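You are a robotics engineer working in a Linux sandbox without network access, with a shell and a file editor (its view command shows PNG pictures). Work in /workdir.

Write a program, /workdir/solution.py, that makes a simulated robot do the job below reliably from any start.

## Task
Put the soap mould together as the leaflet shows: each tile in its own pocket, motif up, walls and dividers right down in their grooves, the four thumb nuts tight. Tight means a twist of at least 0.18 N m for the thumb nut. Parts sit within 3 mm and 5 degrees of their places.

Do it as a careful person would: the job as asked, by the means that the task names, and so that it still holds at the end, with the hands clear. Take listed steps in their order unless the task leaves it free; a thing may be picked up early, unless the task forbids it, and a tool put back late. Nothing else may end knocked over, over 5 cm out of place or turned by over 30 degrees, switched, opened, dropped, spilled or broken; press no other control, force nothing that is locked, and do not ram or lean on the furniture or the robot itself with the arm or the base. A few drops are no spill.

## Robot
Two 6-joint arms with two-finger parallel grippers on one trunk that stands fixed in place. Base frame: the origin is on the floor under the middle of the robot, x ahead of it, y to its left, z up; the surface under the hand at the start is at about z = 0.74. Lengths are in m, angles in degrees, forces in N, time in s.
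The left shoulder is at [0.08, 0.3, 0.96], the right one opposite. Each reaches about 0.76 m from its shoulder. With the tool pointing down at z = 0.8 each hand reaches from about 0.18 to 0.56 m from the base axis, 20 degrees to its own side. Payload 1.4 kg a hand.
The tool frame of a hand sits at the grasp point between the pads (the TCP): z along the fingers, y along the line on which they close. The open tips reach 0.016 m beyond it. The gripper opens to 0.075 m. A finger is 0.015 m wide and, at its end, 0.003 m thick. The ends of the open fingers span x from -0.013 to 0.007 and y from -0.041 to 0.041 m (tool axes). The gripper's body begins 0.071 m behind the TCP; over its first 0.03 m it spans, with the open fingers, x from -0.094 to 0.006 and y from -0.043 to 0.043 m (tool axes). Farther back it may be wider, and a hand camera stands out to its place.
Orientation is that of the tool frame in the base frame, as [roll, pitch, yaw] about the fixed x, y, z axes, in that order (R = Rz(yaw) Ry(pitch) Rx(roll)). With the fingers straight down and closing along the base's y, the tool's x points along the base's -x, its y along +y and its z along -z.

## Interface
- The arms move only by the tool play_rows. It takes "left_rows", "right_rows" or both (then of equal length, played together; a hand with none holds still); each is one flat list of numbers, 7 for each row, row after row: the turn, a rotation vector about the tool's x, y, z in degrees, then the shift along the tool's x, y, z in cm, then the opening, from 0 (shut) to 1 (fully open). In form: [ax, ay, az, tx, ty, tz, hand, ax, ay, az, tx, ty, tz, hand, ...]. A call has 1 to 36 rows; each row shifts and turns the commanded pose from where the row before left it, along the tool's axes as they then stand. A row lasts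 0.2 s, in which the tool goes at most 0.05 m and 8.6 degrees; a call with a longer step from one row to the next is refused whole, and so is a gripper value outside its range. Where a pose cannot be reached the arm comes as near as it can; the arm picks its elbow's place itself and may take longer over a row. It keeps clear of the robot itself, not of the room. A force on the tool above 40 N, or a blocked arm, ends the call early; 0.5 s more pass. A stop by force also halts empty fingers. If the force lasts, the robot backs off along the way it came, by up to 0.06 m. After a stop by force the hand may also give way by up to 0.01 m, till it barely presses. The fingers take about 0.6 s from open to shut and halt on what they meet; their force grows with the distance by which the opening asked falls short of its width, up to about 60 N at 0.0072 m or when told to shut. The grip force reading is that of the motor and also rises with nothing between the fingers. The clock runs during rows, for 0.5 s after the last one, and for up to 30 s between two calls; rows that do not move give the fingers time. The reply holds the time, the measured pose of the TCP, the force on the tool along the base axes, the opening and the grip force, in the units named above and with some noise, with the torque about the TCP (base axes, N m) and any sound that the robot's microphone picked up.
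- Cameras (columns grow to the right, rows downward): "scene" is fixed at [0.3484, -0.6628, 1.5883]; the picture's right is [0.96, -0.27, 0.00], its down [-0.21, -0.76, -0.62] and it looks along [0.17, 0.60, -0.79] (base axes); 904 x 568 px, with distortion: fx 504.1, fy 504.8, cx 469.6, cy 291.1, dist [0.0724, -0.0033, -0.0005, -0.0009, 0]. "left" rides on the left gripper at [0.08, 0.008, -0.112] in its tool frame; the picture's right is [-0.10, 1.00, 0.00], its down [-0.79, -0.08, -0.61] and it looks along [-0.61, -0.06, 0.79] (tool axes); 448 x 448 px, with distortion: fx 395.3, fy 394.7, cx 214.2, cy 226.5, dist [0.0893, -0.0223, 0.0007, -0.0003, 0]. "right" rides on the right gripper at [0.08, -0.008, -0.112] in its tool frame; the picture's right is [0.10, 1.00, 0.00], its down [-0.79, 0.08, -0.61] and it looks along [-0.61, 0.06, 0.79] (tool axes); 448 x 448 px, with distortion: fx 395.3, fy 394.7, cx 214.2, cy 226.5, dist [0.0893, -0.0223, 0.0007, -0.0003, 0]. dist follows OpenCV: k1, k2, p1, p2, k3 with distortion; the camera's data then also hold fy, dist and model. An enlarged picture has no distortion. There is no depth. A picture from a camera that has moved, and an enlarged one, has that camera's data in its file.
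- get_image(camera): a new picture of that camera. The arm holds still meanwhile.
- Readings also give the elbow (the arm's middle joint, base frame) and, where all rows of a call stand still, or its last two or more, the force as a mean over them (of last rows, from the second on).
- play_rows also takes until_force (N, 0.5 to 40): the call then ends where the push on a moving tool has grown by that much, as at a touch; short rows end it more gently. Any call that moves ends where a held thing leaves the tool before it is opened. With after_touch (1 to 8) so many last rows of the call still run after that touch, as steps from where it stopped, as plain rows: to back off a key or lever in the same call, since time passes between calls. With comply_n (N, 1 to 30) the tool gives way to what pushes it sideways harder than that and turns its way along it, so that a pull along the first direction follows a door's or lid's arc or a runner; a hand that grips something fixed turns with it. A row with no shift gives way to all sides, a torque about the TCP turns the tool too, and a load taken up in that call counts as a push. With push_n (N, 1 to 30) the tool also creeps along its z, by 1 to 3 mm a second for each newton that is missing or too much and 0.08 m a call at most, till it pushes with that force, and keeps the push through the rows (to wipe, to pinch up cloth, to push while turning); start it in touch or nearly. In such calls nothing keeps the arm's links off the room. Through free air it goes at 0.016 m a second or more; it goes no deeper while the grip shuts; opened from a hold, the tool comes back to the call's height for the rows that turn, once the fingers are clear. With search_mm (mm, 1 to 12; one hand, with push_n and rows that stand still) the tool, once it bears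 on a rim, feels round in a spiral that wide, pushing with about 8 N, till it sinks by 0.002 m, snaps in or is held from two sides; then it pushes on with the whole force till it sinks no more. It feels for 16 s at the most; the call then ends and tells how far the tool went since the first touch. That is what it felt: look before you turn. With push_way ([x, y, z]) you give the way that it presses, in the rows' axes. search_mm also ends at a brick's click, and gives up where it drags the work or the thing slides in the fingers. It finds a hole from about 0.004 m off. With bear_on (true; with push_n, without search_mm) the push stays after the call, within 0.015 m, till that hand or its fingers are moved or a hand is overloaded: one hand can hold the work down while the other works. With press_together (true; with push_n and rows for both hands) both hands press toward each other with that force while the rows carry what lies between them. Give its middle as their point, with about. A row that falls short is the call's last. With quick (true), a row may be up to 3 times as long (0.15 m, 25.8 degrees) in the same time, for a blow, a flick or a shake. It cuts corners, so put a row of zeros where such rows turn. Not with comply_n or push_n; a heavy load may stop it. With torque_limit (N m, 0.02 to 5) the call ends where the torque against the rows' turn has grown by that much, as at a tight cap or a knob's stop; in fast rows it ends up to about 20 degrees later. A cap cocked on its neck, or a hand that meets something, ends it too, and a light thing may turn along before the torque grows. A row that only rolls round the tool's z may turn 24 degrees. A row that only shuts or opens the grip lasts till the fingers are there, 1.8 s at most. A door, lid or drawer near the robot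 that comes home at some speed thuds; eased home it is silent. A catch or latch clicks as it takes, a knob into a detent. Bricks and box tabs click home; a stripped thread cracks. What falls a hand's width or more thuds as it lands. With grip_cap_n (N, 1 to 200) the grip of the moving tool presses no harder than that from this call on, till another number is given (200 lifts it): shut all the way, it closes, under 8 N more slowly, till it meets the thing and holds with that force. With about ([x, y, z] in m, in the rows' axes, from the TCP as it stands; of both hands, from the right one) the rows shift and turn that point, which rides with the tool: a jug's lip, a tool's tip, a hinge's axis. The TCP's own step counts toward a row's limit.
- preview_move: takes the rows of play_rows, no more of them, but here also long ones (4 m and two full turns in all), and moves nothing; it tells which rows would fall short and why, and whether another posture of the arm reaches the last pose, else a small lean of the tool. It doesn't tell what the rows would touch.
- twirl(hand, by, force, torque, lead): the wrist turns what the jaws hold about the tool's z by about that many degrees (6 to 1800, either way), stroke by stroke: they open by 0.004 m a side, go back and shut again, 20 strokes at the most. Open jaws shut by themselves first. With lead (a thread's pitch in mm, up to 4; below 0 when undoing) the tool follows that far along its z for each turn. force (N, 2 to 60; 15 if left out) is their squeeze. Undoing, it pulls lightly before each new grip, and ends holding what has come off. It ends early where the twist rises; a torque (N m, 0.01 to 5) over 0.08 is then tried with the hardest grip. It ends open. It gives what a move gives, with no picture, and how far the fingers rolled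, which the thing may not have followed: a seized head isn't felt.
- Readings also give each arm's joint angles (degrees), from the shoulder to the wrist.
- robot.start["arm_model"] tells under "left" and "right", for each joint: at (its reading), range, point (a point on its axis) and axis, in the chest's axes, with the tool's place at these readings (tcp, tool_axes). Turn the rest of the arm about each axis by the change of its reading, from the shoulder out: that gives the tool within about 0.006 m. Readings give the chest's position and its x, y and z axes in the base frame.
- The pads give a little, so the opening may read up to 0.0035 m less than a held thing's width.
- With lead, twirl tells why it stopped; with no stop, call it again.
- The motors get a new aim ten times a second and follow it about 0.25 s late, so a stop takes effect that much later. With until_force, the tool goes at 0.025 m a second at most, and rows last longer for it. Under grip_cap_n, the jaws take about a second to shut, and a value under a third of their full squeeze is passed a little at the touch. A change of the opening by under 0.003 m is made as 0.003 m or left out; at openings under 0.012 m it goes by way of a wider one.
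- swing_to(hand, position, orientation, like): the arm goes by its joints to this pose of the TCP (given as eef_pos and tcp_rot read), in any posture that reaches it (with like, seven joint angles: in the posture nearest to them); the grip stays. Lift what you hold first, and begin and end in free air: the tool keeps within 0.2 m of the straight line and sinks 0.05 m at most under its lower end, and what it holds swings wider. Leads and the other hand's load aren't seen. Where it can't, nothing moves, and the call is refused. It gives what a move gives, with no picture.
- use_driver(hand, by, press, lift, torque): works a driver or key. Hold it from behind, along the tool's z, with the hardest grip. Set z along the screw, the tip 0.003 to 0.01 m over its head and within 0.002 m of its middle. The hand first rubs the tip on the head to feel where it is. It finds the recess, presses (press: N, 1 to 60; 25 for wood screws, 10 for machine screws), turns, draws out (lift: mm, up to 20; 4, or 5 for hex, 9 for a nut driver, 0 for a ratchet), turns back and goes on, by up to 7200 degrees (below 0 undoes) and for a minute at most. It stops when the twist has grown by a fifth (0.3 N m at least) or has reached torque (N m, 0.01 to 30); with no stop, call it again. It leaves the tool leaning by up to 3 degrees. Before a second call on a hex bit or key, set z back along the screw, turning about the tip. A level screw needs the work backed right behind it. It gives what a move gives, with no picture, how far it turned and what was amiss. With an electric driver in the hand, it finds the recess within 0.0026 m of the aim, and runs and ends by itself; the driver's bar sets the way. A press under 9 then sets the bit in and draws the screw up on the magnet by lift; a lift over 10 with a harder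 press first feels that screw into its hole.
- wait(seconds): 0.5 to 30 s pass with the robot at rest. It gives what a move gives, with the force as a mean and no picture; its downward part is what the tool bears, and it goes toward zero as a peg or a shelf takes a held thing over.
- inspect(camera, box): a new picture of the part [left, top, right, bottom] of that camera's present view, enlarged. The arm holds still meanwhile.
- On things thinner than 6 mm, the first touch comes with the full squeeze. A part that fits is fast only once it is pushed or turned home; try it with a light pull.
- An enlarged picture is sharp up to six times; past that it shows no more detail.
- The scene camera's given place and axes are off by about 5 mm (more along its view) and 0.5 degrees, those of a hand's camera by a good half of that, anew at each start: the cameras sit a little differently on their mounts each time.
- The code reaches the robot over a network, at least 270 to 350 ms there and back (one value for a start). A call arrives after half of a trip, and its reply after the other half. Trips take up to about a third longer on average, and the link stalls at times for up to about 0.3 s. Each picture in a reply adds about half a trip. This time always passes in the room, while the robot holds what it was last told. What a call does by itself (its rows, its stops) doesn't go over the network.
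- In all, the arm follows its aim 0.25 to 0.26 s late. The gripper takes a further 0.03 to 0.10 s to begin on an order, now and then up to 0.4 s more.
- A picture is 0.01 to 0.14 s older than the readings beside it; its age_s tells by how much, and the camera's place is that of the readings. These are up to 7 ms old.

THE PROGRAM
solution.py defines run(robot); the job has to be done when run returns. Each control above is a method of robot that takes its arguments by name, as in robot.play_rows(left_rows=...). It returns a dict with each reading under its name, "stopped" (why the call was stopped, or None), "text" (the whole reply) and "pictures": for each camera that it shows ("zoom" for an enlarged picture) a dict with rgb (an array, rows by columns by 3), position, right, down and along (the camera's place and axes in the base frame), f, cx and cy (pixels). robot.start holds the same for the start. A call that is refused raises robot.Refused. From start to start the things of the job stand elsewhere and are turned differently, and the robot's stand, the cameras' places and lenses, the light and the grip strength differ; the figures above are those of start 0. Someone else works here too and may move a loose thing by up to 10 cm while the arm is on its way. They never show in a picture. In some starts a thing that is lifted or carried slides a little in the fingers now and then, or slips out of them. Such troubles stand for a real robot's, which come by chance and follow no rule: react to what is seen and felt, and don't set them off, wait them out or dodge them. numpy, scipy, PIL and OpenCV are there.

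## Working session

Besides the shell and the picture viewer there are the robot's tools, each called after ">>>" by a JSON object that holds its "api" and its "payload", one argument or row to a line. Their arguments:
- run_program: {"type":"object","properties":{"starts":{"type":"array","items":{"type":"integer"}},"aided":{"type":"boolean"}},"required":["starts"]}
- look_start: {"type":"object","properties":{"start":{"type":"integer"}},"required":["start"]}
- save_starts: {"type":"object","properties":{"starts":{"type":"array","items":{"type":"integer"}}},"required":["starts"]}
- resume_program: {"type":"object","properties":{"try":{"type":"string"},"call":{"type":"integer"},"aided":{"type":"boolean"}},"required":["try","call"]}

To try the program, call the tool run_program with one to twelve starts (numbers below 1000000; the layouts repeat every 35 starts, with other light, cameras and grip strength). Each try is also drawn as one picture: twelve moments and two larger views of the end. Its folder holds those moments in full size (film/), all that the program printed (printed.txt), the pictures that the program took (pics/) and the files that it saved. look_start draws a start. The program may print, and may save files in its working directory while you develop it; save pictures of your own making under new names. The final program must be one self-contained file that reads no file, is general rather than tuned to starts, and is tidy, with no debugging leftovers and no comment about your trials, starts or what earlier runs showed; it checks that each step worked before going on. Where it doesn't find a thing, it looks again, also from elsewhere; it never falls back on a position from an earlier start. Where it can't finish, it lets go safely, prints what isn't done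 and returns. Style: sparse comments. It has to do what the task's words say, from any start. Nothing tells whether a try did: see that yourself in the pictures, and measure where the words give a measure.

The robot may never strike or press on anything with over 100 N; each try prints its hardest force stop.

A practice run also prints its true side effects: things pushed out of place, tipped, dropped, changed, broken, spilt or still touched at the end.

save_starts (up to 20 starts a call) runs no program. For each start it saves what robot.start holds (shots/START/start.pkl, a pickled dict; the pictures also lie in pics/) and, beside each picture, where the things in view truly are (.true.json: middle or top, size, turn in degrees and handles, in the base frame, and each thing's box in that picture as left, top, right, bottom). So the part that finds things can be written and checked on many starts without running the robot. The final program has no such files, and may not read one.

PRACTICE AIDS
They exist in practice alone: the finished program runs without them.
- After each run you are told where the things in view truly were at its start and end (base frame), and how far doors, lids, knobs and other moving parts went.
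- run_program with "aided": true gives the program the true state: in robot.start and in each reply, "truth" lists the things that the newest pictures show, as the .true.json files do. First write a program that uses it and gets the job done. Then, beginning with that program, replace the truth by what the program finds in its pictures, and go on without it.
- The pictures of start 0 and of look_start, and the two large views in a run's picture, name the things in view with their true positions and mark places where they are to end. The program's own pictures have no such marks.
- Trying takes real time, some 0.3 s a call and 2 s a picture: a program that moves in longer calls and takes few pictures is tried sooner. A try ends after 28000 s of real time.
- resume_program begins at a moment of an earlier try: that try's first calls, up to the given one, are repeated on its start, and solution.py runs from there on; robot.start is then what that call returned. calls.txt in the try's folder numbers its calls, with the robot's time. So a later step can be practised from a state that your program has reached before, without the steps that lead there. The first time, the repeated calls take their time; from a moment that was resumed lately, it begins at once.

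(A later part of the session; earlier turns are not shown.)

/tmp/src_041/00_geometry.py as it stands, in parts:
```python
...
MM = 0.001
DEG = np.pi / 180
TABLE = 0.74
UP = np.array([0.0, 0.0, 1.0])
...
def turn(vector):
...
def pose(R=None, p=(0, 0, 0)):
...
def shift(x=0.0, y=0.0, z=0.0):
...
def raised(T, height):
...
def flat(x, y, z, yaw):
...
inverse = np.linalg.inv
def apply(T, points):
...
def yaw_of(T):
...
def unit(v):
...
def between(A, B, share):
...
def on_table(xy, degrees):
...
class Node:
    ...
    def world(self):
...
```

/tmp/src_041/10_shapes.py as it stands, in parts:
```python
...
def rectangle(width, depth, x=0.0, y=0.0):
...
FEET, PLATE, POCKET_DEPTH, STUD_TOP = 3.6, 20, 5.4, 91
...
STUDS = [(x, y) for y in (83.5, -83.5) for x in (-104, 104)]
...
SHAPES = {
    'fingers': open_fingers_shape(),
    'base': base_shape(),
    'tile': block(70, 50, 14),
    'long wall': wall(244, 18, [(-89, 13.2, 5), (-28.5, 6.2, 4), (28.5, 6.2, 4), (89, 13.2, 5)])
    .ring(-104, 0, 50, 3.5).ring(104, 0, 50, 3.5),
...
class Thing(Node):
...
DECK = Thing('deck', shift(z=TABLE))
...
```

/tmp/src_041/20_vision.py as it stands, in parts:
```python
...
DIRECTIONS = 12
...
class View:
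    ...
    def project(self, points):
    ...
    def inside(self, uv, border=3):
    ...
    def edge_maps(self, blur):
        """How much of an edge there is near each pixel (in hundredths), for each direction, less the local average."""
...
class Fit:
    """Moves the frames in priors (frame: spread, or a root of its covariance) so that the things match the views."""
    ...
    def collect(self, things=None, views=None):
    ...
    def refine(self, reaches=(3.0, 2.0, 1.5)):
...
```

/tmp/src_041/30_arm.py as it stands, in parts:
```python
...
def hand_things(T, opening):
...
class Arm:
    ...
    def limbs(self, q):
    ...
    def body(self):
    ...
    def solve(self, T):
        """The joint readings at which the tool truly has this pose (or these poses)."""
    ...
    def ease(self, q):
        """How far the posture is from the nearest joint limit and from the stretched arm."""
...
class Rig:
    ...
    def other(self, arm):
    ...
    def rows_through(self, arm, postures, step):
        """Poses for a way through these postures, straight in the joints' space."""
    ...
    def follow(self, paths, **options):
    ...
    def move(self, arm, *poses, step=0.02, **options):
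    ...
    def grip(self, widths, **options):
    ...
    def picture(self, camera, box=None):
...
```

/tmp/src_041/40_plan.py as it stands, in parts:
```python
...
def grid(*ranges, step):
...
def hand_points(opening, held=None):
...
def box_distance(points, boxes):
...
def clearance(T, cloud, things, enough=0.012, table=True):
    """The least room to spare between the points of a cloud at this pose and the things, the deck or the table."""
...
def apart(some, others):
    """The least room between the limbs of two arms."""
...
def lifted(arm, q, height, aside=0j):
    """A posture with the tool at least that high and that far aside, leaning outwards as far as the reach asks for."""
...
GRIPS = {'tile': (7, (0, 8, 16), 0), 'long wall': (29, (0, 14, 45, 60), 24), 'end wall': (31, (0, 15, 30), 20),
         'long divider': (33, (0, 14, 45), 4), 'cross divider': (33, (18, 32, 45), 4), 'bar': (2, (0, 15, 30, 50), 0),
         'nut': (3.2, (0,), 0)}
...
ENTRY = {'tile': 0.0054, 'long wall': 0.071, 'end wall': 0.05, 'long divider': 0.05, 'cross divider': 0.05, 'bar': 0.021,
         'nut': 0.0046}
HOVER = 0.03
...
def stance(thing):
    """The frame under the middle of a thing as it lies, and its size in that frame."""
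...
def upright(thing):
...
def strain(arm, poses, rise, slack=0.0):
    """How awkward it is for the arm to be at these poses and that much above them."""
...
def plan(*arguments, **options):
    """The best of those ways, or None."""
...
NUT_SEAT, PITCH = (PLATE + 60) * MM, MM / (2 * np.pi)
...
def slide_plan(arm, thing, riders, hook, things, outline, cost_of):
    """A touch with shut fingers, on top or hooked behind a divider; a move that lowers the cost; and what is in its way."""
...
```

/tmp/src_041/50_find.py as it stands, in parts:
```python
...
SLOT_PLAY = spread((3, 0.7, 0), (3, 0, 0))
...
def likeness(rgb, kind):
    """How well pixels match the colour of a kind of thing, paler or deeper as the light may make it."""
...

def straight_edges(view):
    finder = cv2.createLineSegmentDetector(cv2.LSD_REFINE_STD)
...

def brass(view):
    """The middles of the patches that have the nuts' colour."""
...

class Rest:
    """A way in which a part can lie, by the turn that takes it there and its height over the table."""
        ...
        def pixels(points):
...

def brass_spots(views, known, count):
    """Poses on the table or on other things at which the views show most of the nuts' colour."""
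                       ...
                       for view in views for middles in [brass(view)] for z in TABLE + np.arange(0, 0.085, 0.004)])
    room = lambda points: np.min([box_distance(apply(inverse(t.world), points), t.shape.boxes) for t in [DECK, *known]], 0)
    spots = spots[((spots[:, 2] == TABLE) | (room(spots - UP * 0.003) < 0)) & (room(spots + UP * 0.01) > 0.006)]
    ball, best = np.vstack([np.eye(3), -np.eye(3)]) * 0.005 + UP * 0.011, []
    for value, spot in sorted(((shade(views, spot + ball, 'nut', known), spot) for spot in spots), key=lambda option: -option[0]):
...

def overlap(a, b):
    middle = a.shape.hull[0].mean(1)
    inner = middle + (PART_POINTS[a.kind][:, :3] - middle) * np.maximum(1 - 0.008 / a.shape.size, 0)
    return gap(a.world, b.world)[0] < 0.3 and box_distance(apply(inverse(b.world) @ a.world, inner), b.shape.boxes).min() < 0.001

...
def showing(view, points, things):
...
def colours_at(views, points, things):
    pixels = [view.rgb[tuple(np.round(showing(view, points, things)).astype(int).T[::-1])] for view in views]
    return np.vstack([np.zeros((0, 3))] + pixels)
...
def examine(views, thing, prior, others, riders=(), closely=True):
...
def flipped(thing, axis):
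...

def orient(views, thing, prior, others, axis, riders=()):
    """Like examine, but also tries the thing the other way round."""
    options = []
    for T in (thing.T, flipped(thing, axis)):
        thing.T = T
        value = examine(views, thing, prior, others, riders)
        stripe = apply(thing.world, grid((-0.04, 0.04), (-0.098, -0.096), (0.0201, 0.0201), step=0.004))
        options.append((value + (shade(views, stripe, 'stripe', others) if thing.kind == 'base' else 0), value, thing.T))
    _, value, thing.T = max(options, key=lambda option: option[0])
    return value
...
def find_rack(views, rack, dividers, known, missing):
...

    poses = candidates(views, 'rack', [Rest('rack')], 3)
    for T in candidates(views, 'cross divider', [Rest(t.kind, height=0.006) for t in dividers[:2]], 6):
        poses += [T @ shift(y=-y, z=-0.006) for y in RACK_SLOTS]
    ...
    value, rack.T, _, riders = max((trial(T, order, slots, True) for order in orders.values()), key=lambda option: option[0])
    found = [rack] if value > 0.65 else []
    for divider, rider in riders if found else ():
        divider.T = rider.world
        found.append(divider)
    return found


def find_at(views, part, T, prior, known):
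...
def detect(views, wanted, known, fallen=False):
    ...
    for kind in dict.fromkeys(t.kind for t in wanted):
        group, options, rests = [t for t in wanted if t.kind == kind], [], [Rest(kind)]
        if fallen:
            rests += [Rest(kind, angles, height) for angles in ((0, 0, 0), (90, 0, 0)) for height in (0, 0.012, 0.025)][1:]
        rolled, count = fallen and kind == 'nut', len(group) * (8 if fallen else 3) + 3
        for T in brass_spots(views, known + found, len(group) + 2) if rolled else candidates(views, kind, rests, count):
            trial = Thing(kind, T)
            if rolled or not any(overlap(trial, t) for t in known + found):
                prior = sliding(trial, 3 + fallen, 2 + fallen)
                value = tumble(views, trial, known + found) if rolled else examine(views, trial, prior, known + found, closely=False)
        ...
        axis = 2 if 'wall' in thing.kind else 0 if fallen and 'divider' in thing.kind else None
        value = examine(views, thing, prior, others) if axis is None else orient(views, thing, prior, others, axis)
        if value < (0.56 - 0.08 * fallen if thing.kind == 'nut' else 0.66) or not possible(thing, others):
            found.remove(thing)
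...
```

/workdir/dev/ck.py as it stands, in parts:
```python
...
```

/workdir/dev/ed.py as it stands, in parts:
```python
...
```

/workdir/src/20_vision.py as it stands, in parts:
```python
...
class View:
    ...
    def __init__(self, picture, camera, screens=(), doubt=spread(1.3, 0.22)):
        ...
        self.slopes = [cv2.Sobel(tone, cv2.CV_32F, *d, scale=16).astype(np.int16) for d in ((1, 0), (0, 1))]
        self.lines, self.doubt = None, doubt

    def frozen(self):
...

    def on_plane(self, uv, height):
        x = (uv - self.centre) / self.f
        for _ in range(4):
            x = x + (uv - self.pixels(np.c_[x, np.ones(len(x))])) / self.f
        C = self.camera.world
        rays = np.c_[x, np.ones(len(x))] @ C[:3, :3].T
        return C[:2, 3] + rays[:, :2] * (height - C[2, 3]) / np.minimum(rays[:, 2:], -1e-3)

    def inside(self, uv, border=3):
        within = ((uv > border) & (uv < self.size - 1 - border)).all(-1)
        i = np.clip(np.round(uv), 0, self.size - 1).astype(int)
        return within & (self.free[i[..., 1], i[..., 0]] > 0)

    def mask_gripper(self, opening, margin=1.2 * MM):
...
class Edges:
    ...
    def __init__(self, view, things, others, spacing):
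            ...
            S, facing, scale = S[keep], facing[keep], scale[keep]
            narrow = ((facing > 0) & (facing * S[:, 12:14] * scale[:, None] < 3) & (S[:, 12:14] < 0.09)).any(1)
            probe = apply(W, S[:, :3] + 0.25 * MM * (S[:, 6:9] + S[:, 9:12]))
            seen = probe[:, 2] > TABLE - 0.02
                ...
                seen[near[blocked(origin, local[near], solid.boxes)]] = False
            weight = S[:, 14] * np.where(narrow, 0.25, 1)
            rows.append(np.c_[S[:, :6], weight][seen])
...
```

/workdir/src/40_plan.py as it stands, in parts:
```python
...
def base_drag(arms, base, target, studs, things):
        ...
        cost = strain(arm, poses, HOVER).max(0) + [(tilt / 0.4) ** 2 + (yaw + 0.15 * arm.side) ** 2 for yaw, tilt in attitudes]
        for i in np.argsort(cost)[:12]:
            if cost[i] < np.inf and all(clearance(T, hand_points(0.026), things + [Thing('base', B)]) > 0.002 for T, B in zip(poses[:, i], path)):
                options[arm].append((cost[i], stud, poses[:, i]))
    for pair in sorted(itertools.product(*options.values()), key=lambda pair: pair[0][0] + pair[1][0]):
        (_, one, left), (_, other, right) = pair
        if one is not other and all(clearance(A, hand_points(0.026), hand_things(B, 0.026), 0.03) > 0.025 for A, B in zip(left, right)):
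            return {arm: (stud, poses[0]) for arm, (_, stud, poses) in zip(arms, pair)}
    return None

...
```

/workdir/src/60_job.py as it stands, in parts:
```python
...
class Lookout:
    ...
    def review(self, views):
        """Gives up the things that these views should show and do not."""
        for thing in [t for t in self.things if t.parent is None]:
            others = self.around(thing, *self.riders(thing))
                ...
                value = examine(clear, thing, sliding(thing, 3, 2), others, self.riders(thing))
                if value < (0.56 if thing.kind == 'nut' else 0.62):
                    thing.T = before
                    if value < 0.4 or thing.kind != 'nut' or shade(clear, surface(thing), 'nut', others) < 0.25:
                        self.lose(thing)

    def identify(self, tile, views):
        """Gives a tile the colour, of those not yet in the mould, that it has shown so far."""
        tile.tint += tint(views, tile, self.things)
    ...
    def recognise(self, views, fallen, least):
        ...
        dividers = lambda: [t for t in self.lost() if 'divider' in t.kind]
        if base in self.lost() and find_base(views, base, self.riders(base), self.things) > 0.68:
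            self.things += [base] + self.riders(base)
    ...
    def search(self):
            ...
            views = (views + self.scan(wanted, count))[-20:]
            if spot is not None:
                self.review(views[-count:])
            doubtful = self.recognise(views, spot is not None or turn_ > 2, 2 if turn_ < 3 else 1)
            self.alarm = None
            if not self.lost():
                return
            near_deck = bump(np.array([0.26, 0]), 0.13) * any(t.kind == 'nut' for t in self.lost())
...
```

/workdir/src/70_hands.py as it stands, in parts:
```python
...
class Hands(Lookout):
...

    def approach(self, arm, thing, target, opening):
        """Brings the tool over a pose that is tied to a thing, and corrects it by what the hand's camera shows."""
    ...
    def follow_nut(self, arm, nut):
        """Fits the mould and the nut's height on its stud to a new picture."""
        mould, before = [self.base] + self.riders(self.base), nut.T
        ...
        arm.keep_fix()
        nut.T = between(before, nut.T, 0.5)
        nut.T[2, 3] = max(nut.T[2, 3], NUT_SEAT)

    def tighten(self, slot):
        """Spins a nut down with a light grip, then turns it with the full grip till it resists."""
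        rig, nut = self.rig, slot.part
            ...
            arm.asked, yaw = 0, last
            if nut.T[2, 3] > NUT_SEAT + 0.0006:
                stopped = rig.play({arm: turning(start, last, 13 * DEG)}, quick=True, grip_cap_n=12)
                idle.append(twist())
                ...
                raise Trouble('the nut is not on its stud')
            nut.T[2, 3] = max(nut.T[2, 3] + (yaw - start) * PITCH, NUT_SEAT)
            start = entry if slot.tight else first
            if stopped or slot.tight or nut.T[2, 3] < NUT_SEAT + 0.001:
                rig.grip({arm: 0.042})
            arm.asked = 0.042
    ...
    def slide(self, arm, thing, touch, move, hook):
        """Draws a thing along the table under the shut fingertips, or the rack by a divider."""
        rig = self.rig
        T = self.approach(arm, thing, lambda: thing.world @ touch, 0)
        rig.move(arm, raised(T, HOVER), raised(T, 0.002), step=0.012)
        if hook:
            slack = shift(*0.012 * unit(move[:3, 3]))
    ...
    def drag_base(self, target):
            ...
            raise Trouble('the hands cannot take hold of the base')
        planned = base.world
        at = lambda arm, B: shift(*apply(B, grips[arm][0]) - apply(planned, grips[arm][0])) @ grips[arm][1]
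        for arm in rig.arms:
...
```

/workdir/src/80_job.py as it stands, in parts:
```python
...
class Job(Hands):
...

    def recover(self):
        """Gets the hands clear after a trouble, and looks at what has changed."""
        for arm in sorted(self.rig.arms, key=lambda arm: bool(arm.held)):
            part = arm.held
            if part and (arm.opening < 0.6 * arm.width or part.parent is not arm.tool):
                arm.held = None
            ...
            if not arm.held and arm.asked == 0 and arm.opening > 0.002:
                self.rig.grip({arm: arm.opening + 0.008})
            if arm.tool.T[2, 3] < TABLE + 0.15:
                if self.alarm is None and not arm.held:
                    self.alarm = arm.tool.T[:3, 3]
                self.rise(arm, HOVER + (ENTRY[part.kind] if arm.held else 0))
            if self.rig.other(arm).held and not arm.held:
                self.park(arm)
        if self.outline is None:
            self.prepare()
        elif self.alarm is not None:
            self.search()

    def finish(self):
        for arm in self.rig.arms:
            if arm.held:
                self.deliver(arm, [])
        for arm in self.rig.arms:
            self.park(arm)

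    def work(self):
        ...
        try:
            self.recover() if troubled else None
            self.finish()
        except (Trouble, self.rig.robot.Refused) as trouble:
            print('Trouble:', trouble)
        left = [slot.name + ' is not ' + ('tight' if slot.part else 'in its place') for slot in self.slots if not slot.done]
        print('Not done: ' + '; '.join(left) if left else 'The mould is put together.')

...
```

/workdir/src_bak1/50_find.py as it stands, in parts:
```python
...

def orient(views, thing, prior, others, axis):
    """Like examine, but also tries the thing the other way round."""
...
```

```bash
cd /workdir && cat > /tmp/e1.py <<'EOF'
from ed import sub
# ---- tighten
sub('70','''        """Fits the mould and the nut's height on its stud to a new picture."""''','''        """Fits the mould, with the nut on its stud, to a new picture."""''')
sub('70','''        nut.T = between(before, nut.T, 0.5)
        nut.T[2, 3] = max(nut.T[2, 3], NUT_SEAT)
''','''        nut.T = before
''')
sub('70','''        """Spins a nut down with a light grip, then turns it with the full grip till it resists."""''','''        """Spins a nut most of the way down with a light grip, then turns it with the full grip till it resists."""''')
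sub('70','''            if nut.T[2, 3] > NUT_SEAT + 0.0006:
''','''            spinning = nut.T[2, 3] + (last - start) * PITCH > NUT_SEAT + 0.0004
            if spinning:
''')
sub('70','''            nut.T[2, 3] = max(nut.T[2, 3] + (yaw - start) * PITCH, NUT_SEAT)
''','''            nut.T[2, 3] = NUT_SEAT if stopped else max(nut.T[2, 3] + (yaw - start) * PITCH, NUT_SEAT)
''')
sub('70','''            if stopped or slot.tight or nut.T[2, 3] < NUT_SEAT + 0.001:
''','''            if stopped or not spinning:
''')
# ---- both arms at the base
sub('40','''        for i in np.argsort(cost)[:12]:
            if cost[i] < np.inf and all(clearance(T, hand_points(0.026), things + [Thing('base', B)]) > 0.002 for T, B in zip(poses[:, i], path)):
                options[arm].append((cost[i], stud, poses[:, i]))
    for pair in sorted(itertools.product(*options.values()), key=lambda pair: pair[0][0] + pair[1][0]):
        (_, one, left), (_, other, right) = pair
        if one is not other and all(clearance(A, hand_points(0.026), hand_things(B, 0.026), 0.03) > 0.025 for A, B in zip(left, right)):
            return {arm: (stud, poses[0]) for arm, (_, stud, poses) in zip(arms, pair)}
''','''        for i in np.argsort(cost)[:20]:
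            if cost[i] < np.inf and all(clearance(T, hand_points(0.026), things + [Thing('base', B)]) > 0.002 for T, B in zip(poses[:, i], path)):
                stages = [*poses[::-2, i], *raised(poses[::4, i], 0.04)]
                options[arm].append((cost[i], stud, poses[0, i], [arm.limbs(arm.solve(T))[1:] + hand_things(T, 0.026) for T in stages]))
    for pair in sorted(itertools.product(*options.values()), key=lambda pair: pair[0][0] + pair[1][0]):
        (_, one, _, left), (_, other, _, right) = pair
        if one is not other and all(apart(a, b) > 0.018 and apart(b, a) > 0.018 for a, b in zip(left, right)):
            return {arm: option[1:3] for arm, option in zip(arms, pair)}
''')
sub('70','''        planned = base.world
''','''        self.use(rig.left)
        planned = base.world
''')
sub('70','''    def approach(self''','''    def withdraw(self, arms):
        """Takes these hands, all at once, up from the table or back from the other hand, and turns their arms outwards."""
        paths = {}
        for arm in arms:
            q = arm.solve(arm.tool.T @ shift(z=-0.05))
            if arm.tool.T[2, 3] < TABLE + 0.15 or arm.ease(q) < 0:
                q = lifted(arm, arm.q, TABLE + 0.15)
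            paths[arm] = self.rig.rows_through(arm, [q, q - (0.25, 0, 0, 0, 0, 0)], 0.02)
        self.rig.follow(paths)

    def approach(self''')
sub('80','''        for arm in sorted(self.rig.arms, key=lambda arm: bool(arm.held)):
            part = arm.held
''','''        rig = self.rig
        for arm in rig.arms:
            part = arm.held
''')
sub('80','''                self.rig.grip({arm: arm.opening + 0.008})
            if arm.tool.T[2, 3] < TABLE + 0.15:
                if self.alarm is None and not arm.held:
                    self.alarm = arm.tool.T[:3, 3]
                self.rise(arm, HOVER + (ENTRY[part.kind] if arm.held else 0))
            if self.rig.other(arm).held and not arm.held:
''','''                rig.grip({arm: arm.opening + 0.008})
            if not arm.held and arm.tool.T[2, 3] < TABLE + 0.15 and self.alarm is None:
                self.alarm = arm.tool.T[:3, 3]
        if apart(rig.left.body(), rig.right.body()) < 0.03:
            self.withdraw([arm for arm in rig.arms if not arm.held])
        for arm in sorted(rig.arms, key=lambda arm: bool(arm.held)):
            if arm.tool.T[2, 3] < TABLE + 0.15:
                self.rise(arm, HOVER + (ENTRY[arm.held.kind] if arm.held else 0))
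            if rig.other(arm).held and not arm.held:
''')
sub('80','''    def finish(self):
        for arm in self.rig.arms:
            if arm.held:
                self.deliver(arm, [])
        for arm in self.rig.arms:
            self.park(arm)
''','''    def finish(self, troubled):
        """Puts down what is still held, and takes the hands away."""
        for _ in range(8):
            try:
                if troubled:
                    self.recover(looking=False)
                for arm in sorted(self.rig.arms, key=lambda arm: not arm.held):
                    if arm.held:
                        self.deliver(arm, [])
                    self.park(arm)
                return
            except (Trouble, self.rig.robot.Refused) as trouble:
                print('Trouble:', trouble)
                troubled = True
''')
sub('80','''        try:
            self.recover() if troubled else None
            self.finish()
        except (Trouble, self.rig.robot.Refused) as trouble:
            print('Trouble:', trouble)
        left''','''        self.finish(troubled)
        left''')
sub('80','def recover(self):','def recover(self, looking=True):')
sub('80','''        if self.outline is None:
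            self.prepare()
        elif self.alarm is not None:''','''        if looking and self.outline is None:
            self.prepare()
        elif looking and self.alarm is not None:''')
# ---- vision
sub('20','''    def on_plane(self, uv, height):
        x = (uv - self.centre) / self.f
        for _ in range(4):
            x = x + (uv - self.pixels(np.c_[x, np.ones(len(x))])) / self.f
        C = self.camera.world
        rays = np.c_[x, np.ones(len(x))] @ C[:3, :3].T
        return C[:2, 3] + rays[:, :2] * (height - C[2, 3]) / np.minimum(rays[:, 2:], -1e-3)
''','''    def rays(self, uv):
        X = np.concatenate([(uv - self.centre) / self.f, 0 * uv[..., :1] + 1], -1)
        for _ in range(4):
            X[..., :2] += (uv - self.pixels(X)) / self.f
        return X @ self.camera.world[:3, :3].T

    def on_plane(self, uv, height):
        rays, eye = self.rays(uv), self.camera.world[:3, 3]
        return eye[:2] + rays[..., :2] * (height - eye[2]) / np.minimum(rays[..., 2:], -1e-3)

    def nearest(self, uv):
        """The rows and columns of the pixels nearest to these points."""
        return tuple(np.moveaxis(np.clip(np.round(uv), 0, self.size - 1).astype(int), -1, 0)[::-1])
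''')
sub('20','''        within = ((uv > border) & (uv < self.size - 1 - border)).all(-1)
        i = np.clip(np.round(uv), 0, self.size - 1).astype(int)
        return within & (self.free[i[..., 1], i[..., 0]] > 0)
''','''        return ((uv > border) & (uv < self.size - 1 - border)).all(-1) & (self.free[self.nearest(uv)] > 0)

    @functools.cached_property
    def lines(self):
        """The ends of the picture's straight edges."""
        finder = cv2.createLineSegmentDetector(cv2.LSD_REFINE_STD)
        found = [finder.detect(cv2.sqrt(self.rgb[..., c] * np.float32(255)).astype(np.uint8))[0] for c in (0, 1)]
        ends = np.vstack([np.zeros((0, 1, 4))] + [f for f in found if f is not None]).reshape(-1, 2, 2)
        return ends[self.inside(ends.mean(1)) & (np.linalg.norm(ends[:, 0] - ends[:, 1], axis=1) > 12)]

    def trace(self, chains, blur):
        """How much of an edge the picture shows along each chain of points, and the share of the chain that is in view."""
        uv = self.project(chains)
        seen, way, (v, u) = self.inside(uv[:, :-1]), np.diff(uv, axis=1), self.nearest(uv[:, :-1])
        layer = np.round(np.arctan2(way[..., 0], -way[..., 1]) / np.pi * DIRECTIONS).astype(int) % DIRECTIONS
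        return (self.edge_maps(blur)[layer, v + 1, u + 1] * seen).mean(1) / 50, seen.mean(1)
''')
sub('20','''        self.lines, self.doubt = None, doubt
''','''        self.doubt = doubt
''')
sub('20','''            narrow = ((facing > 0) & (facing * S[:, 12:14] * scale[:, None] < 3) & (S[:, 12:14] < 0.09)).any(1)
''','''            faint = ((facing > 0) & (facing * S[:, 12:14] * scale[:, None] < 3) & (S[:, 12:14] < 0.09)).any(1)
            faint |= (facing.min(1) > 0) & ('divider' in thing.kind)
''')
sub('20','np.where(narrow, 0.25, 1)','np.where(faint, 0.25, 1)')
s=open('src/50_find.py').read()
a=s.index('def straight_edges'); b=s.index('def brass(view)')
s=s[:a]+s[b:]
a=s.index('class Rest:'); b=s.index('def brass_spots')
s=s[:a]+'''class Face:
    """The outline of a part's face and points inside it, in the frame at its middle."""

    def __init__(self, kind, a, b):
        if kind == 'nut':
            self.outline = np.array([(a / 2 * np.cos(k), b / 2 * np.sin(k)) for k in np.arange(21) * np.pi / 10])
        else:
            ring = rectangle(a, b)
            self.outline = np.vstack([np.linspace(p, q, int(np.hypot(*np.subtract(p, q)) ** 0.5 * 30) + 2)[:-1]
                                      for p, q in zip(ring, ring[1:] + ring[:1])] + ring[:1])
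        self.kind, self.inner = kind, self.outline[::2] * (0.94 if kind == 'base' else 0.65)

    def rate(self, view, frames, blur=2.0):
        """How much of the outline and colour the picture shows at each of these frames, and the share of it that is in view."""
        placed = lambda points: points @ np.swapaxes(frames[:, :3, :2], 1, 2) + frames[:, None, :3, 3]
        edge, share = view.trace(placed(self.outline), blur)
        uv = view.project(placed(self.inner))
        seen = view.inside(uv)
        colour = (likeness(view.rgb[view.nearest(uv)], self.kind) * seen).sum(1) / np.maximum(seen.sum(1), 1)
        return np.array([edge * colour, share]) * (((view.camera.world - frames)[:, :3, 3] * frames[:, :3, 2]).sum(1) > 0)


class Rest(Face):
    """A way in which a part can lie level, by the turn that takes it there and its height over the table."""

    def __init__(self, kind, angles=(0, 0, 0), height=0.0):
        R, size = turn(np.array(angles) * DEG), SHAPES[kind].size
        self.size = abs(R) @ size
        self.top = TABLE + height + self.size[2]
        self.T = pose(R, -UP * self.size[2] / 2 - R[:, 2] * size[2] / 2)
        super().__init__(kind, *self.size[:2])

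    def guesses(self, view):
        """Frames of the top face that would explain something in the picture."""
        if self.kind == 'nut':
            spots = (view.on_plane(brass(view), self.top - 0.002)[:, None] + grid(*[(-0.004, 0.004)] * 2, step=0.002)).reshape(-1, 2) @ (1, 1j)
            ways = 1 + 0 * spots
        else:
            ends = view.on_plane(np.vstack([view.lines, view.lines[:, ::-1]]), self.top) @ (1, 1j)
            length, rows = abs(ends[:, 1] - ends[:, 0]), []
            for (a, b), across in ((self.size[:2], 1), (self.size[1::-1], 1j)):
                k = (length > 0.2 * a) & (length < a + 0.008) & (a > 0.03)
                along = (ends[k, 1] - ends[k, 0]) / length[k]
                rows += [(ends[k, 0] + along * complex(a, side * b) / 2, along * across) for side in (1, -1)]
            spots, ways = np.concatenate(rows, 1)
        k = (spots.real > 0.17) & (np.hypot(spots.real - 0.06, abs(spots.imag) - 0.3) < 0.88)
        level = lambda z, height: np.c_[z.real, z.imag, height + 0 * z.real]
        return frames_of(level(ways[k], 0), level(1j * ways[k], 0), level(spots[k], self.top))


def frames_of(x, y, origins):
    frames = np.tile(np.eye(4), (len(x), 1, 1))
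    frames[:, :3] = np.stack([x, y, np.cross(x, y), origins], -1)
    return frames


def likeliest(found, count):
    """The best of these rated poses that are not much alike."""
    best, ends = [], np.array([(0.07, 0, 0.02, 1), (-0.07, 0, 0.02, 1)]).T
    for value, T in found:
        if value < 0.08 or len(best) == count:
            break
        if not any(min(abs(T @ ends - other @ ends[:, ::k]).max() for k in (1, -1)) < 0.008 for other in best):
            best.append(T)
    return best


def candidates(views, rests, count):
    """The likeliest poses of a thing that lies level."""
    found = []
    for rest in rests:
        frames = [np.zeros((0, 4, 4))]
        for view in views:
            guesses = rest.guesses(view)
            value, share = rest.rate(view, guesses)
            frames.append(guesses[np.argsort(-value / (share + 0.3))[:60]])
        frames = np.vstack(frames)
        value, share = sum((rest.rate(view, frames) for view in views), np.zeros((2, len(frames))))
        found += zip(value / (share + 0.7), frames @ rest.T)
    return likeliest(sorted(found, key=lambda option: -option[0]), count)


def room_at(points, things):
    return np.min([box_distance(apply(inverse(t.world), points), t.shape.boxes) for t in [DECK, *things]], 0)


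def edges_in_space(views, kind, known):
    """The ends of straight edges that border on a kind's colour in two views and belong to nothing known; the clearest first."""
    fans, edges, longest = [], [np.zeros((0, 2, 3))], SHAPES[kind].size[0]
    for view in views:
        middle, way = view.lines.mean(1), view.lines[:, 1] - view.lines[:, 0]
        beside = view.nearest(np.array([middle + side * unit(way)[:, ::-1] * (3, -3) for side in (1, -1)]))
        lines = view.lines[(likeness(view.rgb[beside], kind).max(0) > 0.25) & (np.hypot(*way.T) > 0.3 * longest * view.f[0] / 0.5)]
        fans.append((view.camera.world[:3, 3], view.rays(lines)))
    for (eye, rays), (other_eye, other_rays) in itertools.permutations(fans, 2):
        normals = np.cross(other_rays[:, 0], other_rays[:, 1])
        ends = eye + rays[:, None] * (normals @ (other_eye - eye) / (rays @ normals.T + 1e-12)).swapaxes(1, 2)[..., None]
        sides = (np.cross(other_rays, (ends.mean(2) - other_eye)[:, :, None]) * normals[:, None]).sum(-1)
        length = np.linalg.norm(ends[:, :, 1] - ends[:, :, 0], axis=-1)
        good = (sides[..., 0] > 0) & (sides[..., 1] < 0) & (length > 0.3 * longest) & (length < longest + 0.008)
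        edges.append(ends[good & (abs(ends[..., 2] - TABLE - 0.065) < 0.068).all(-1)])
    edges = np.vstack(edges)
    chains = np.linspace(edges[:, 0], edges[:, 1], 9, axis=1)
    value, share = np.sum([view.trace(chains, 2.0) for view in views], 0)
    order = np.argsort(-value / (share + 0.7) * np.linalg.norm(edges[:, 1] - edges[:, 0], axis=1) ** 0.5)
    order = order[np.sort(np.unique(np.round(edges[order].reshape(-1, 6) / 0.006), axis=0, return_index=True)[1])][:1500]
    return edges[order[room_at(chains[order, ::4].reshape(-1, 3), known).reshape(-1, 3).max(1) > 0.003]]


def tilted_candidates(views, kind, known, count):
    """The likeliest poses of a part that may lean on other things, found by swinging its broad face about each edge."""
    size, rolls, found = SHAPES[kind].size, np.arange(0, 360, 6) * DEG, []
    wide = 1 + int(size[2] > size[1])
    face, into = Face(kind, size[0], size[wide]), shift(z=-size[3 - wide] / 2) @ pose(turn((np.pi / 2 * (wide - 1), 0, 0))) @ shift(z=-size[2] / 2)
    for ends in edges_in_space(views, kind, known)[:60]:
        along = unit(ends[1] - ends[0])
        level = unit(np.cross(UP, along))
        across = np.outer(np.cos(rolls), level) + np.outer(np.sin(rolls), np.cross(along, level))
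        frames = np.vstack([frames_of(along + 0 * across, side * across, middle + across * size[wide] / 2) for side in (1, -1)
                            for middle in (ends[0] + along * size[0] / 2, ends[1] - along * size[0] / 2)])
        frames = frames[(frames[:, 2, 2] > -0.2) & (frames[:, 2, 3] > TABLE)]
        value, share = sum((face.rate(view, frames, 4.0) for view in views), np.zeros((2, len(frames))))
        found += sorted(zip(value / (share + 0.7), frames @ into), key=lambda option: -option[0])[:4]
    found.sort(key=lambda option: -option[0])
    return likeliest((option for option in found if not any(overlap(Thing(kind, option[1]), t, 0.3) for t in known)), count)


'''+s[b:]
open('src/50_find.py','w').write(s)
sub('50','''    room = lambda points: np.min([box_distance(apply(inverse(t.world), points), t.shape.boxes) for t in [DECK, *known]], 0)
    spots = spots[((spots[:, 2] == TABLE) | (room(spots - UP * 0.003) < 0)) & (room(spots + UP * 0.01) > 0.006)]
''','''    spots = spots[((spots[:, 2] == TABLE) | (room_at(spots - UP * 0.003, known) < 0)) & (room_at(spots + UP * 0.01, known) > 0.006)]
''')
sub('50','''def overlap(a, b):''','''def overlap(a, b, share=0.06):''')
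sub('50','''box_distance(apply(inverse(b.world) @ a.world, inner), b.shape.boxes).min() < 0.001''','''(box_distance(apply(inverse(b.world) @ a.world, inner), b.shape.boxes) < 0.001).mean() > share''')
sub('50','view.rgb[tuple(np.round(showing(view, points, things)).astype(int).T[::-1])]','view.rgb[view.nearest(showing(view, points, things))]')
sub('50','''    options = []
    for T in candidates(views, 'base', [Rest('base')], 6):
        base.T = T
        options.append((examine(views, base, on_table(3, 2), known, riders, False), base.T))
    value, base.T = max(options, key=lambda option: option[0], default=(0, base.T))
    return orient(views, base, on_table(1.5, 1), known, 2, riders) if value > 0.4 else 0
''','''    before, poses, options = base.T, candidates(views, [Rest('base')], 6), []
    if riders:
        walls = candidates(views, [Rest('long wall', height=PLATE * MM)], 4)
        poses += [before] + [T @ shift(y=side * STUDS[0][1] * MM, z=-PLATE * MM) for T in walls for side in (1, -1)]
    for T in poses:
        base.T = T @ flat(0, 0, 0, np.pi * (T[:3, 0] @ before[:3, 0] < 0))
        options.append((examine(views, base, on_table(3, 2), known, riders, False), base.T))
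    value, base.T = max(options, key=lambda option: option[0], default=(0, before))
    if riders:
        return examine(views, base, on_table(1.5, 1), known, riders)
    return orient(views, base, on_table(1.5, 1), known, 2) if value > 0.4 else 0
''')
sub('50','''def orient(views, thing, prior, others, axis, riders=()):''','''def orient(views, thing, prior, others, axis):''')
sub('50','''        value = examine(views, thing, prior, others, riders)
        stripe''','''        value = examine(views, thing, prior, others)
        stripe''')
sub('50',"candidates(views, 'rack', [Rest('rack')], 3)","candidates(views, [Rest('rack')], 3)")
sub('50',"candidates(views, 'cross divider', [Rest(t.kind","candidates(views, [Rest(t.kind")
sub('50','''    found = [rack] if value > 0.65 else []
    for divider, rider in riders if found else ():
        divider.T = rider.world
        found.append(divider)
    return found
''','''    found, riders = [rack] if value > 0.65 - 0.07 * missing else [], dict(riders)
    for divider, rider in riders.items() if found else ():
        if not missing:
            divider.T = rider.world
        if not missing or find_at(views, divider, rider.world, SLOT_PLAY, known + [rack] + [t for t in riders.values() if t is not rider]):
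            found.append(divider)
    return found
''')
sub('50','''        group, options, rests = [t for t in wanted if t.kind == kind], [], [Rest(kind)]
        if fallen:
            rests += [Rest(kind, angles, height) for angles in ((0, 0, 0), (90, 0, 0)) for height in (0, 0.012, 0.025)][1:]
        rolled, count = fallen and kind == 'nut', len(group) * (8 if fallen else 3) + 3
        for T in brass_spots(views, known + found, len(group) + 2) if rolled else candidates(views, kind, rests, count):
            trial = Thing(kind, T)
            if rolled or not any(overlap(trial, t) for t in known + found):
''','''        group, options, rolled = [t for t in wanted if t.kind == kind], [], fallen and kind == 'nut'
        if rolled:
            poses = brass_spots(views, known + found, len(group) + 2)
        else:
            poses = candidates(views, [Rest(kind, (angle, 0, 0)) for angle in (0, 90)[:1 + fallen]], len(group) * (3 + 2 * fallen) + 3)
            poses += tilted_candidates(views, kind, known + found, 3 * len(group) + 3) if fallen else []
        for T in poses:
            trial = Thing(kind, T)
            if rolled or not any(overlap(trial, t, 0.3) for t in known + found):
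''')
# ---- search order
sub('60','''                if value < (0.56 if thing.kind == 'nut' else 0.62):''','''                if value < {'base': 0.44, 'rack': 0.5, 'nut': 0.56}.get(thing.kind, 0.62):''')
sub('60','''self.riders(base), self.things) > 0.68:''','''self.riders(base), self.things) > (0.5 if self.riders(base) else 0.68):''')
sub('60','''            if spot is not None:
                self.review(views[-count:])
            doubtful = self.recognise(views, spot is not None or turn_ > 2, 2 if turn_ < 3 else 1)
''','''            doubtful = self.recognise(views, spot is not None or turn_ > 2, 2 if turn_ < 3 else 1)
            if spot is not None and self.review(views[-count:]):
                doubtful = self.recognise(views, True, 2 if turn_ < 3 else 1)
''')
sub('60','''        """Gives up the things that these views should show and do not."""
''','''        """Gives up the things that these views should show and do not; tells whether there were any."""
        count = len(self.things)
''')
sub('60','''                        self.lose(thing)

    def identify''','''                        self.lose(thing)
        return len(self.things) < count

    def identify''')
EOF
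PYTHONPATH=dev python /tmp/e1.py; grep -n "STUDS\b" src/10_shapes.py | head -3; grep -n "def raised" -A6 src/00_geometry.py; grep -n "def unit" -A3 src/00_geometry.py; cat dev/core.py
```

```text
98:STUDS = [(x, y) for y in (83.5, -83.5) for x in (-104, 104)]
108:    boxes += [(x - 2.5, x + 2.5, y - 2.5, y + 2.5, PLATE, STUD_TOP - 1) for x, y in STUDS]
112:    for x, y in STUDS:
42:def raised(T, height):
43-    return shift(z=height) @ T
44-
45-
46-def flat(x, y, z, yaw):
47-    return pose(turn((0, 0, yaw)), (x, y, z))
48-
78:def unit(v):
79-    return v / (np.linalg.norm(v, axis=-1, keepdims=True) + 1e-12)
80-
81-
import sys,pickle,time,glob,json; sys.path.insert(0,'/workdir/dev')
for _f in sorted(glob.glob('/workdir/src/*.py')): exec(compile(open(_f).read(),_f,'exec'))
from sheet import sheet
np.set_printoptions(precision=3,suppress=True,linewidth=170)
def overlay(view,edges,k=1):
    im=view.rgb[...,::-1].copy(); im[view.free==0]=im[view.free==0]//2+np.uint8([40,0,0])
    im=cv2.resize(im,None,fx=k,fy=k,interpolation=cv2.INTER_CUBIC)
    for e in edges:
        if e.view is not view or not len(e.owner): continue
        if not hasattr(e,'clear'): e.locate({}).measure(1.5)
        for u,c,o in zip(e.uv,e.clear,e.offset):
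            x,y=np.round((u+.5)*k-.5).astype(int)
            im[max(y,0):max(y+2,0),max(x,0):max(x+2,0)]=(255,0,255) if c>.2 and abs(o)<1 else (255,255,0)
    return im
def truth_things(truth,rack=True):
    out=[]
    for t in truth:
        n=t['name']; kind={'mould base':'base','clamp bar':'bar','thumb nut':'nut'}.get(n,'tile' if 'tile' in n else n)
        out.append(Thing(kind,flat(*t['centre'][:2],t['foot_top_z'][0],(t['yaw']+90*(kind=='tile'))*DEG),n.split()[0] if kind=='tile' else kind))
    D=[t for t in out if 'divider' in t.kind]
    if rack and len(D)==3:
        T=D[0].T.copy(); T[:3,3]=np.mean([d.T[:3,3] for d in D],0)-(0,0,.006); out.append(Thing('rack',T))
    return out
def tw(T): return to_twist(T)*[1e3,1e3,1e3,57.3,57.3,57.3]
```

```bash
cd /workdir && cat > /tmp/e2.py <<'EOF'
from ed import sub
sub('50','''    return likeliest((option for option in found if not any(overlap(Thing(kind, option[1]), t, 0.3) for t in known)), count)
''','''    poses = likeliest((option for option in found if not any(overlap(Thing(kind, option[1]), t, 0.3) for t in known)), count)
    return [T if T[2, 2] > 0 else flipped(Thing(kind, T), 0) for T in poses]
''')
sub('40','''        ways = np.array([stage @ poses for stage in stages])
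''','''        staying = [t for t, b in zip(others, blocking[:, k]) if not b]
        if any(overlap(Thing(thing.kind, shift(*0.008 * n * unit(np.r_[moves[k].real, moves[k].imag, 0.4 * abs(moves[k])])) @ thing.world), t, 0)
               for t in staying if not grounded(thing) for n in range(1, 6)):
            continue
        ways = np.array([stage @ poses for stage in stages])
''')
sub('40','''        total = np.maximum(strain(arm, ways[1::2], 0.02).max(0), start) + effort
        staying = [t for t, b in zip(others, blocking[:, k]) if not b]
''','''        total = np.maximum(strain(arm, ways[1::2], 0.02).max(0), start) + effort
''')
sub('80','''        """Slides a low part that is hard to take, or the rack that it stands in, to a better place, if there is a way."""
        wanted = self.riders(self.rack) if part.parent else [part]
        easy = lambda t: any((way := plan(arm, t, self.things)) and way.cost < EASY for arm in self.nearest_first(t))
        if not (part.parent or grounded(part) and stance(part)[1][2] < 0.02) or all(map(easy, wanted)):
            return False
''','''        """Slides a part that is hard to take, or the rack that it stands in, to a better place, if there is a way."""
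        wanted = self.riders(self.rack) if part.parent else [part]
        limit = EASY if part.parent or grounded(part) and stance(part)[1][2] < 0.02 else 3 * AWKWARD
        if all(any((way := plan(arm, t, self.things)) and way.cost < limit for arm in self.nearest_first(t)) for t in wanted):
            return False
''')
sub('80','''            if all(part is not top for _, part in pairs) and self.relocate(top, self.anywhere(self.nearest_first(top)[:1], top)):
                return
''','''            if all(part is not top for _, part in pairs):
                if self.relocate(top, self.anywhere(self.nearest_first(top)[:1], top)) or self.draw_near(top):
                    return
''')
EOF
PYTHONPATH=dev python /tmp/e2.py; cat > dev/q9.py <<'EOF'
from rv import *
job=ck('041',91,int(sys.argv[1]))
V=run_views('041',91,job,617,708); print([v.n for v in V])
cd=[t for t in job.parts if t.kind=='cross divider']
print([(xy(t.world),t in job.things,t.parent and t.parent.name) for t in cd])
job.lose(cd[0]); job.lose(cd[1])
for views in (V[:3],V[:6]):
    for t in cd: job.lose(t)
    t0=time.time(); job.recognise(views,True,2); print(job.review(views),'%.0fs'%(time.time()-t0),[(xy(t.world),t.world[2,:3].round(2),t in job.things,t.parent and t.parent.name) for t in cd],[t.name for t in job.lost()])
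f=Fit(V[:6],[t for t in cd if t in job.things],{},job.things); f.refine(()); f.collect()
sheet([overlay(v,f.edges) for v in V[:6]],'/workdir/pics/s.png',3,400)
job.rig.robot=None; open('/tmp/lean.pkl','wb').write(dumps(job))
EOF
ls runs/041_start91/ck | sort -n | tr '\n' ' ' | cut -c1-300; cd dev; python q9.py 604
```

```text
66.pkl 130.pkl 140.pkl 161.pkl 171.pkl 180.pkl 200.pkl 213.pkl 231.pkl 242.pkl 259.pkl 268.pkl 301.pkl 312.pkl 326.pkl 335.pkl 373.pkl 383.pkl 409.pkl 421.pkl 450.pkl 461.pkl 484.pkl 510.pkl 521.pkl 551.pkl 604.pkl 616.pkl 665.pkl 708.pkl 726.pkl 783.pkl 845.pkl 897.pkl 931.pkl 949.pkl 968.pkl 1029.
[619, 621, 623, 625, 627, 629, 631, 633, 635, 637, 640, 642, 645, 647, 649, 651, 654, 656, 659, 661, 663, 665, 668, 671, 673, 675, 677, 680, 682, 684, 686, 688, 690, 692, 695, 697, 700, 703, 706, 708]
[('(0.509,0.304,0.746,81)', False, None), ('(0.548,0.295,0.746,81)', True, 'rack')]
False 2s [('(0.507,0.301,0.746,81)', array([ 0.  , -0.03,  1.  ]), True, 'rack'), ('(0.550,0.284,0.759,-99)', array([0.  , 0.86, 0.51]), True, None)] []
False 3s [('(0.508,0.301,0.746,81)', array([ 0.  , -0.03,  1.  ]), True, 'rack'), ('(0.551,0.285,0.759,81)', array([-0.  , -0.86,  0.51]), True, None)] []Traceback (most recent call last):
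  File "/workdir/dev/q9.py", line 11, in <module>
    sheet([overlay(v,f.edges) for v in V[:6]],'/workdir/pics/s.png',3,400)
           ~~~~~~~^^^^^^^^^^^
  File "<string>", line 25, in overlay
AttributeError: 'Edges' object has no attribute 'uv'
```

```bash
cd /workdir/dev && sed -i 's/f.refine(()); f.collect()/f.collect(); [e.locate({}).measure(1.5) for e in f.edges]/' q9.py && python q9.py 604 >/dev/null && cat > q10.py <<'EOF'
from ck import *
job=restore.__globals__['_U'](open('/tmp/lean.pkl','rb')).load()
cd=[t for t in job.parts if t.kind=='cross divider']
for t in cd:
    for arm in job.rig.arms:
        w=plan(arm,t,job.things); print(t.parent,arm.name,w and (w.cost,w.opening))
class Done(Exception): pass
def slide(arm,thing,touch,move,hook): print('slide',arm.name,xy(thing.world),(thing.world@touch)[:3,2:].T.round(3),(move@thing.world)[:3,3]-thing.world[:3,3],yaw_of(move)/DEG,hook); raise Done
job.slide=slide; job.pick=lambda w: print('pick',w.part.name,w.cost)
job.hand_over=lambda *a: print('handover',a[0].cost,a[1].cost)
t0=time.time()
try: job.fill(job.due())
except Done: pass
print(time.time()-t0)
EOF
python q10.py
```

```text
<core.Thing object at 0x7fd1819bd010> left None
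<core.Thing object at 0x7fd1819bd010> right None
None left None
None right NoneTraceback (most recent call last):
  File "/workdir/dev/q10.py", line 12, in <module>
    try: job.fill(job.due())
         ~~~~~~~~^^^^^^^^^^^
  File "/workdir/src/80_job.py", line 177, in fill
    raise Trouble(f'no hand can bring the {pairs[0][1].name} to its place')
core.Trouble: no hand can bring the cross divider to its place
```

View /workdir/pics/s.png

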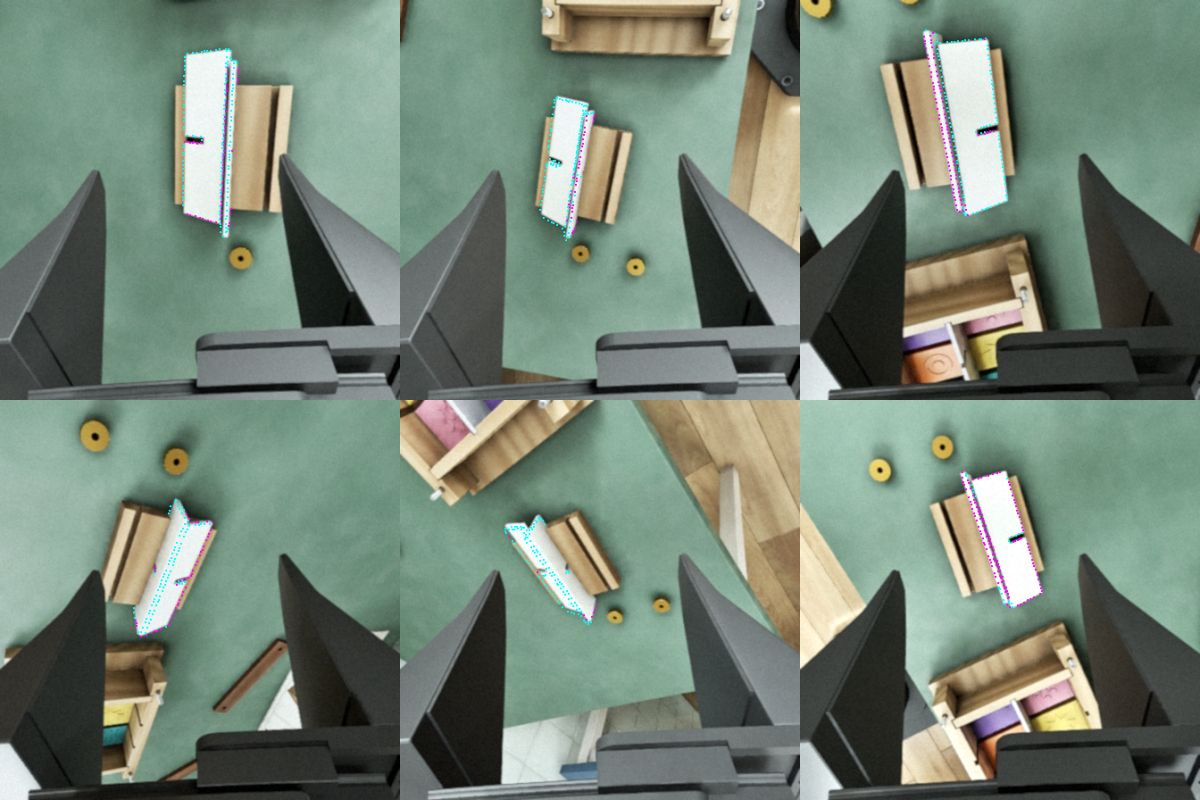

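```bash
cd /workdir && cat > /tmp/e3.py <<'EOF'
from ed import sub
sub('40','''    places = sorted({side * place for place in GRIPS[kind][1] for side in (1, -1)})
''','''    ends = np.arange(SHAPES[kind].size[0] / 2 / MM - 5, GRIPS[kind][1][-1] + 5, -12)[:3 * (fallen and kind != 'nut')]
    places = sorted({side * place for place in (*GRIPS[kind][1], *ends) for side in (1, -1)})
''')
sub('40','''round(tips, 1), not upright(lying))''','''round(tips, 1), not upright(lying) or lying.world[2, 2] < 0.98)''')
EOF
PYTHONPATH=dev python /tmp/e3.py; cd dev; python q10.py; cat >> q10.py <<'EOF'
t=cd[1]; F,size=stance(t); print(F.round(3),size, overlap(t,job.rack,0), overlap(t,cd[0],0))
r=slide_plan(job.rig.left,t,[],False,job.things,job.outline,lambda m,tu:0*m.real); print(r and (r[1]@t.world-t.world)[:3,3])
EOF
python q10.py 2>&1 | tail -8
```

```text
<core.Thing object at 0x7f3edcdbd010> left None
<core.Thing object at 0x7f3edcdbd010> right None
None left None
None right None
None right None
Traceback (most recent call last):
  File "/workdir/dev/q10.py", line 12, in <module>
    try: job.fill(job.due())
         ~~~~~~~~^^^^^^^^^^^
  File "/workdir/src/80_job.py", line 177, in fill
    raise Trouble(f'no hand can bring the {pairs[0][1].name} to its place')
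core.Trouble: no hand can bring the cross divider to its placeTraceback (most recent call last):
  File "/workdir/dev/q10.py", line 12, in <module>
    try: job.fill(job.due())
         ~~~~~~~~^^^^^^^^^^^
  File "/workdir/src/80_job.py", line 177, in fill
    raise Trouble(f'no hand can bring the {pairs[0][1].name} to its place')
core.Trouble: no hand can bring the cross divider to its place
```

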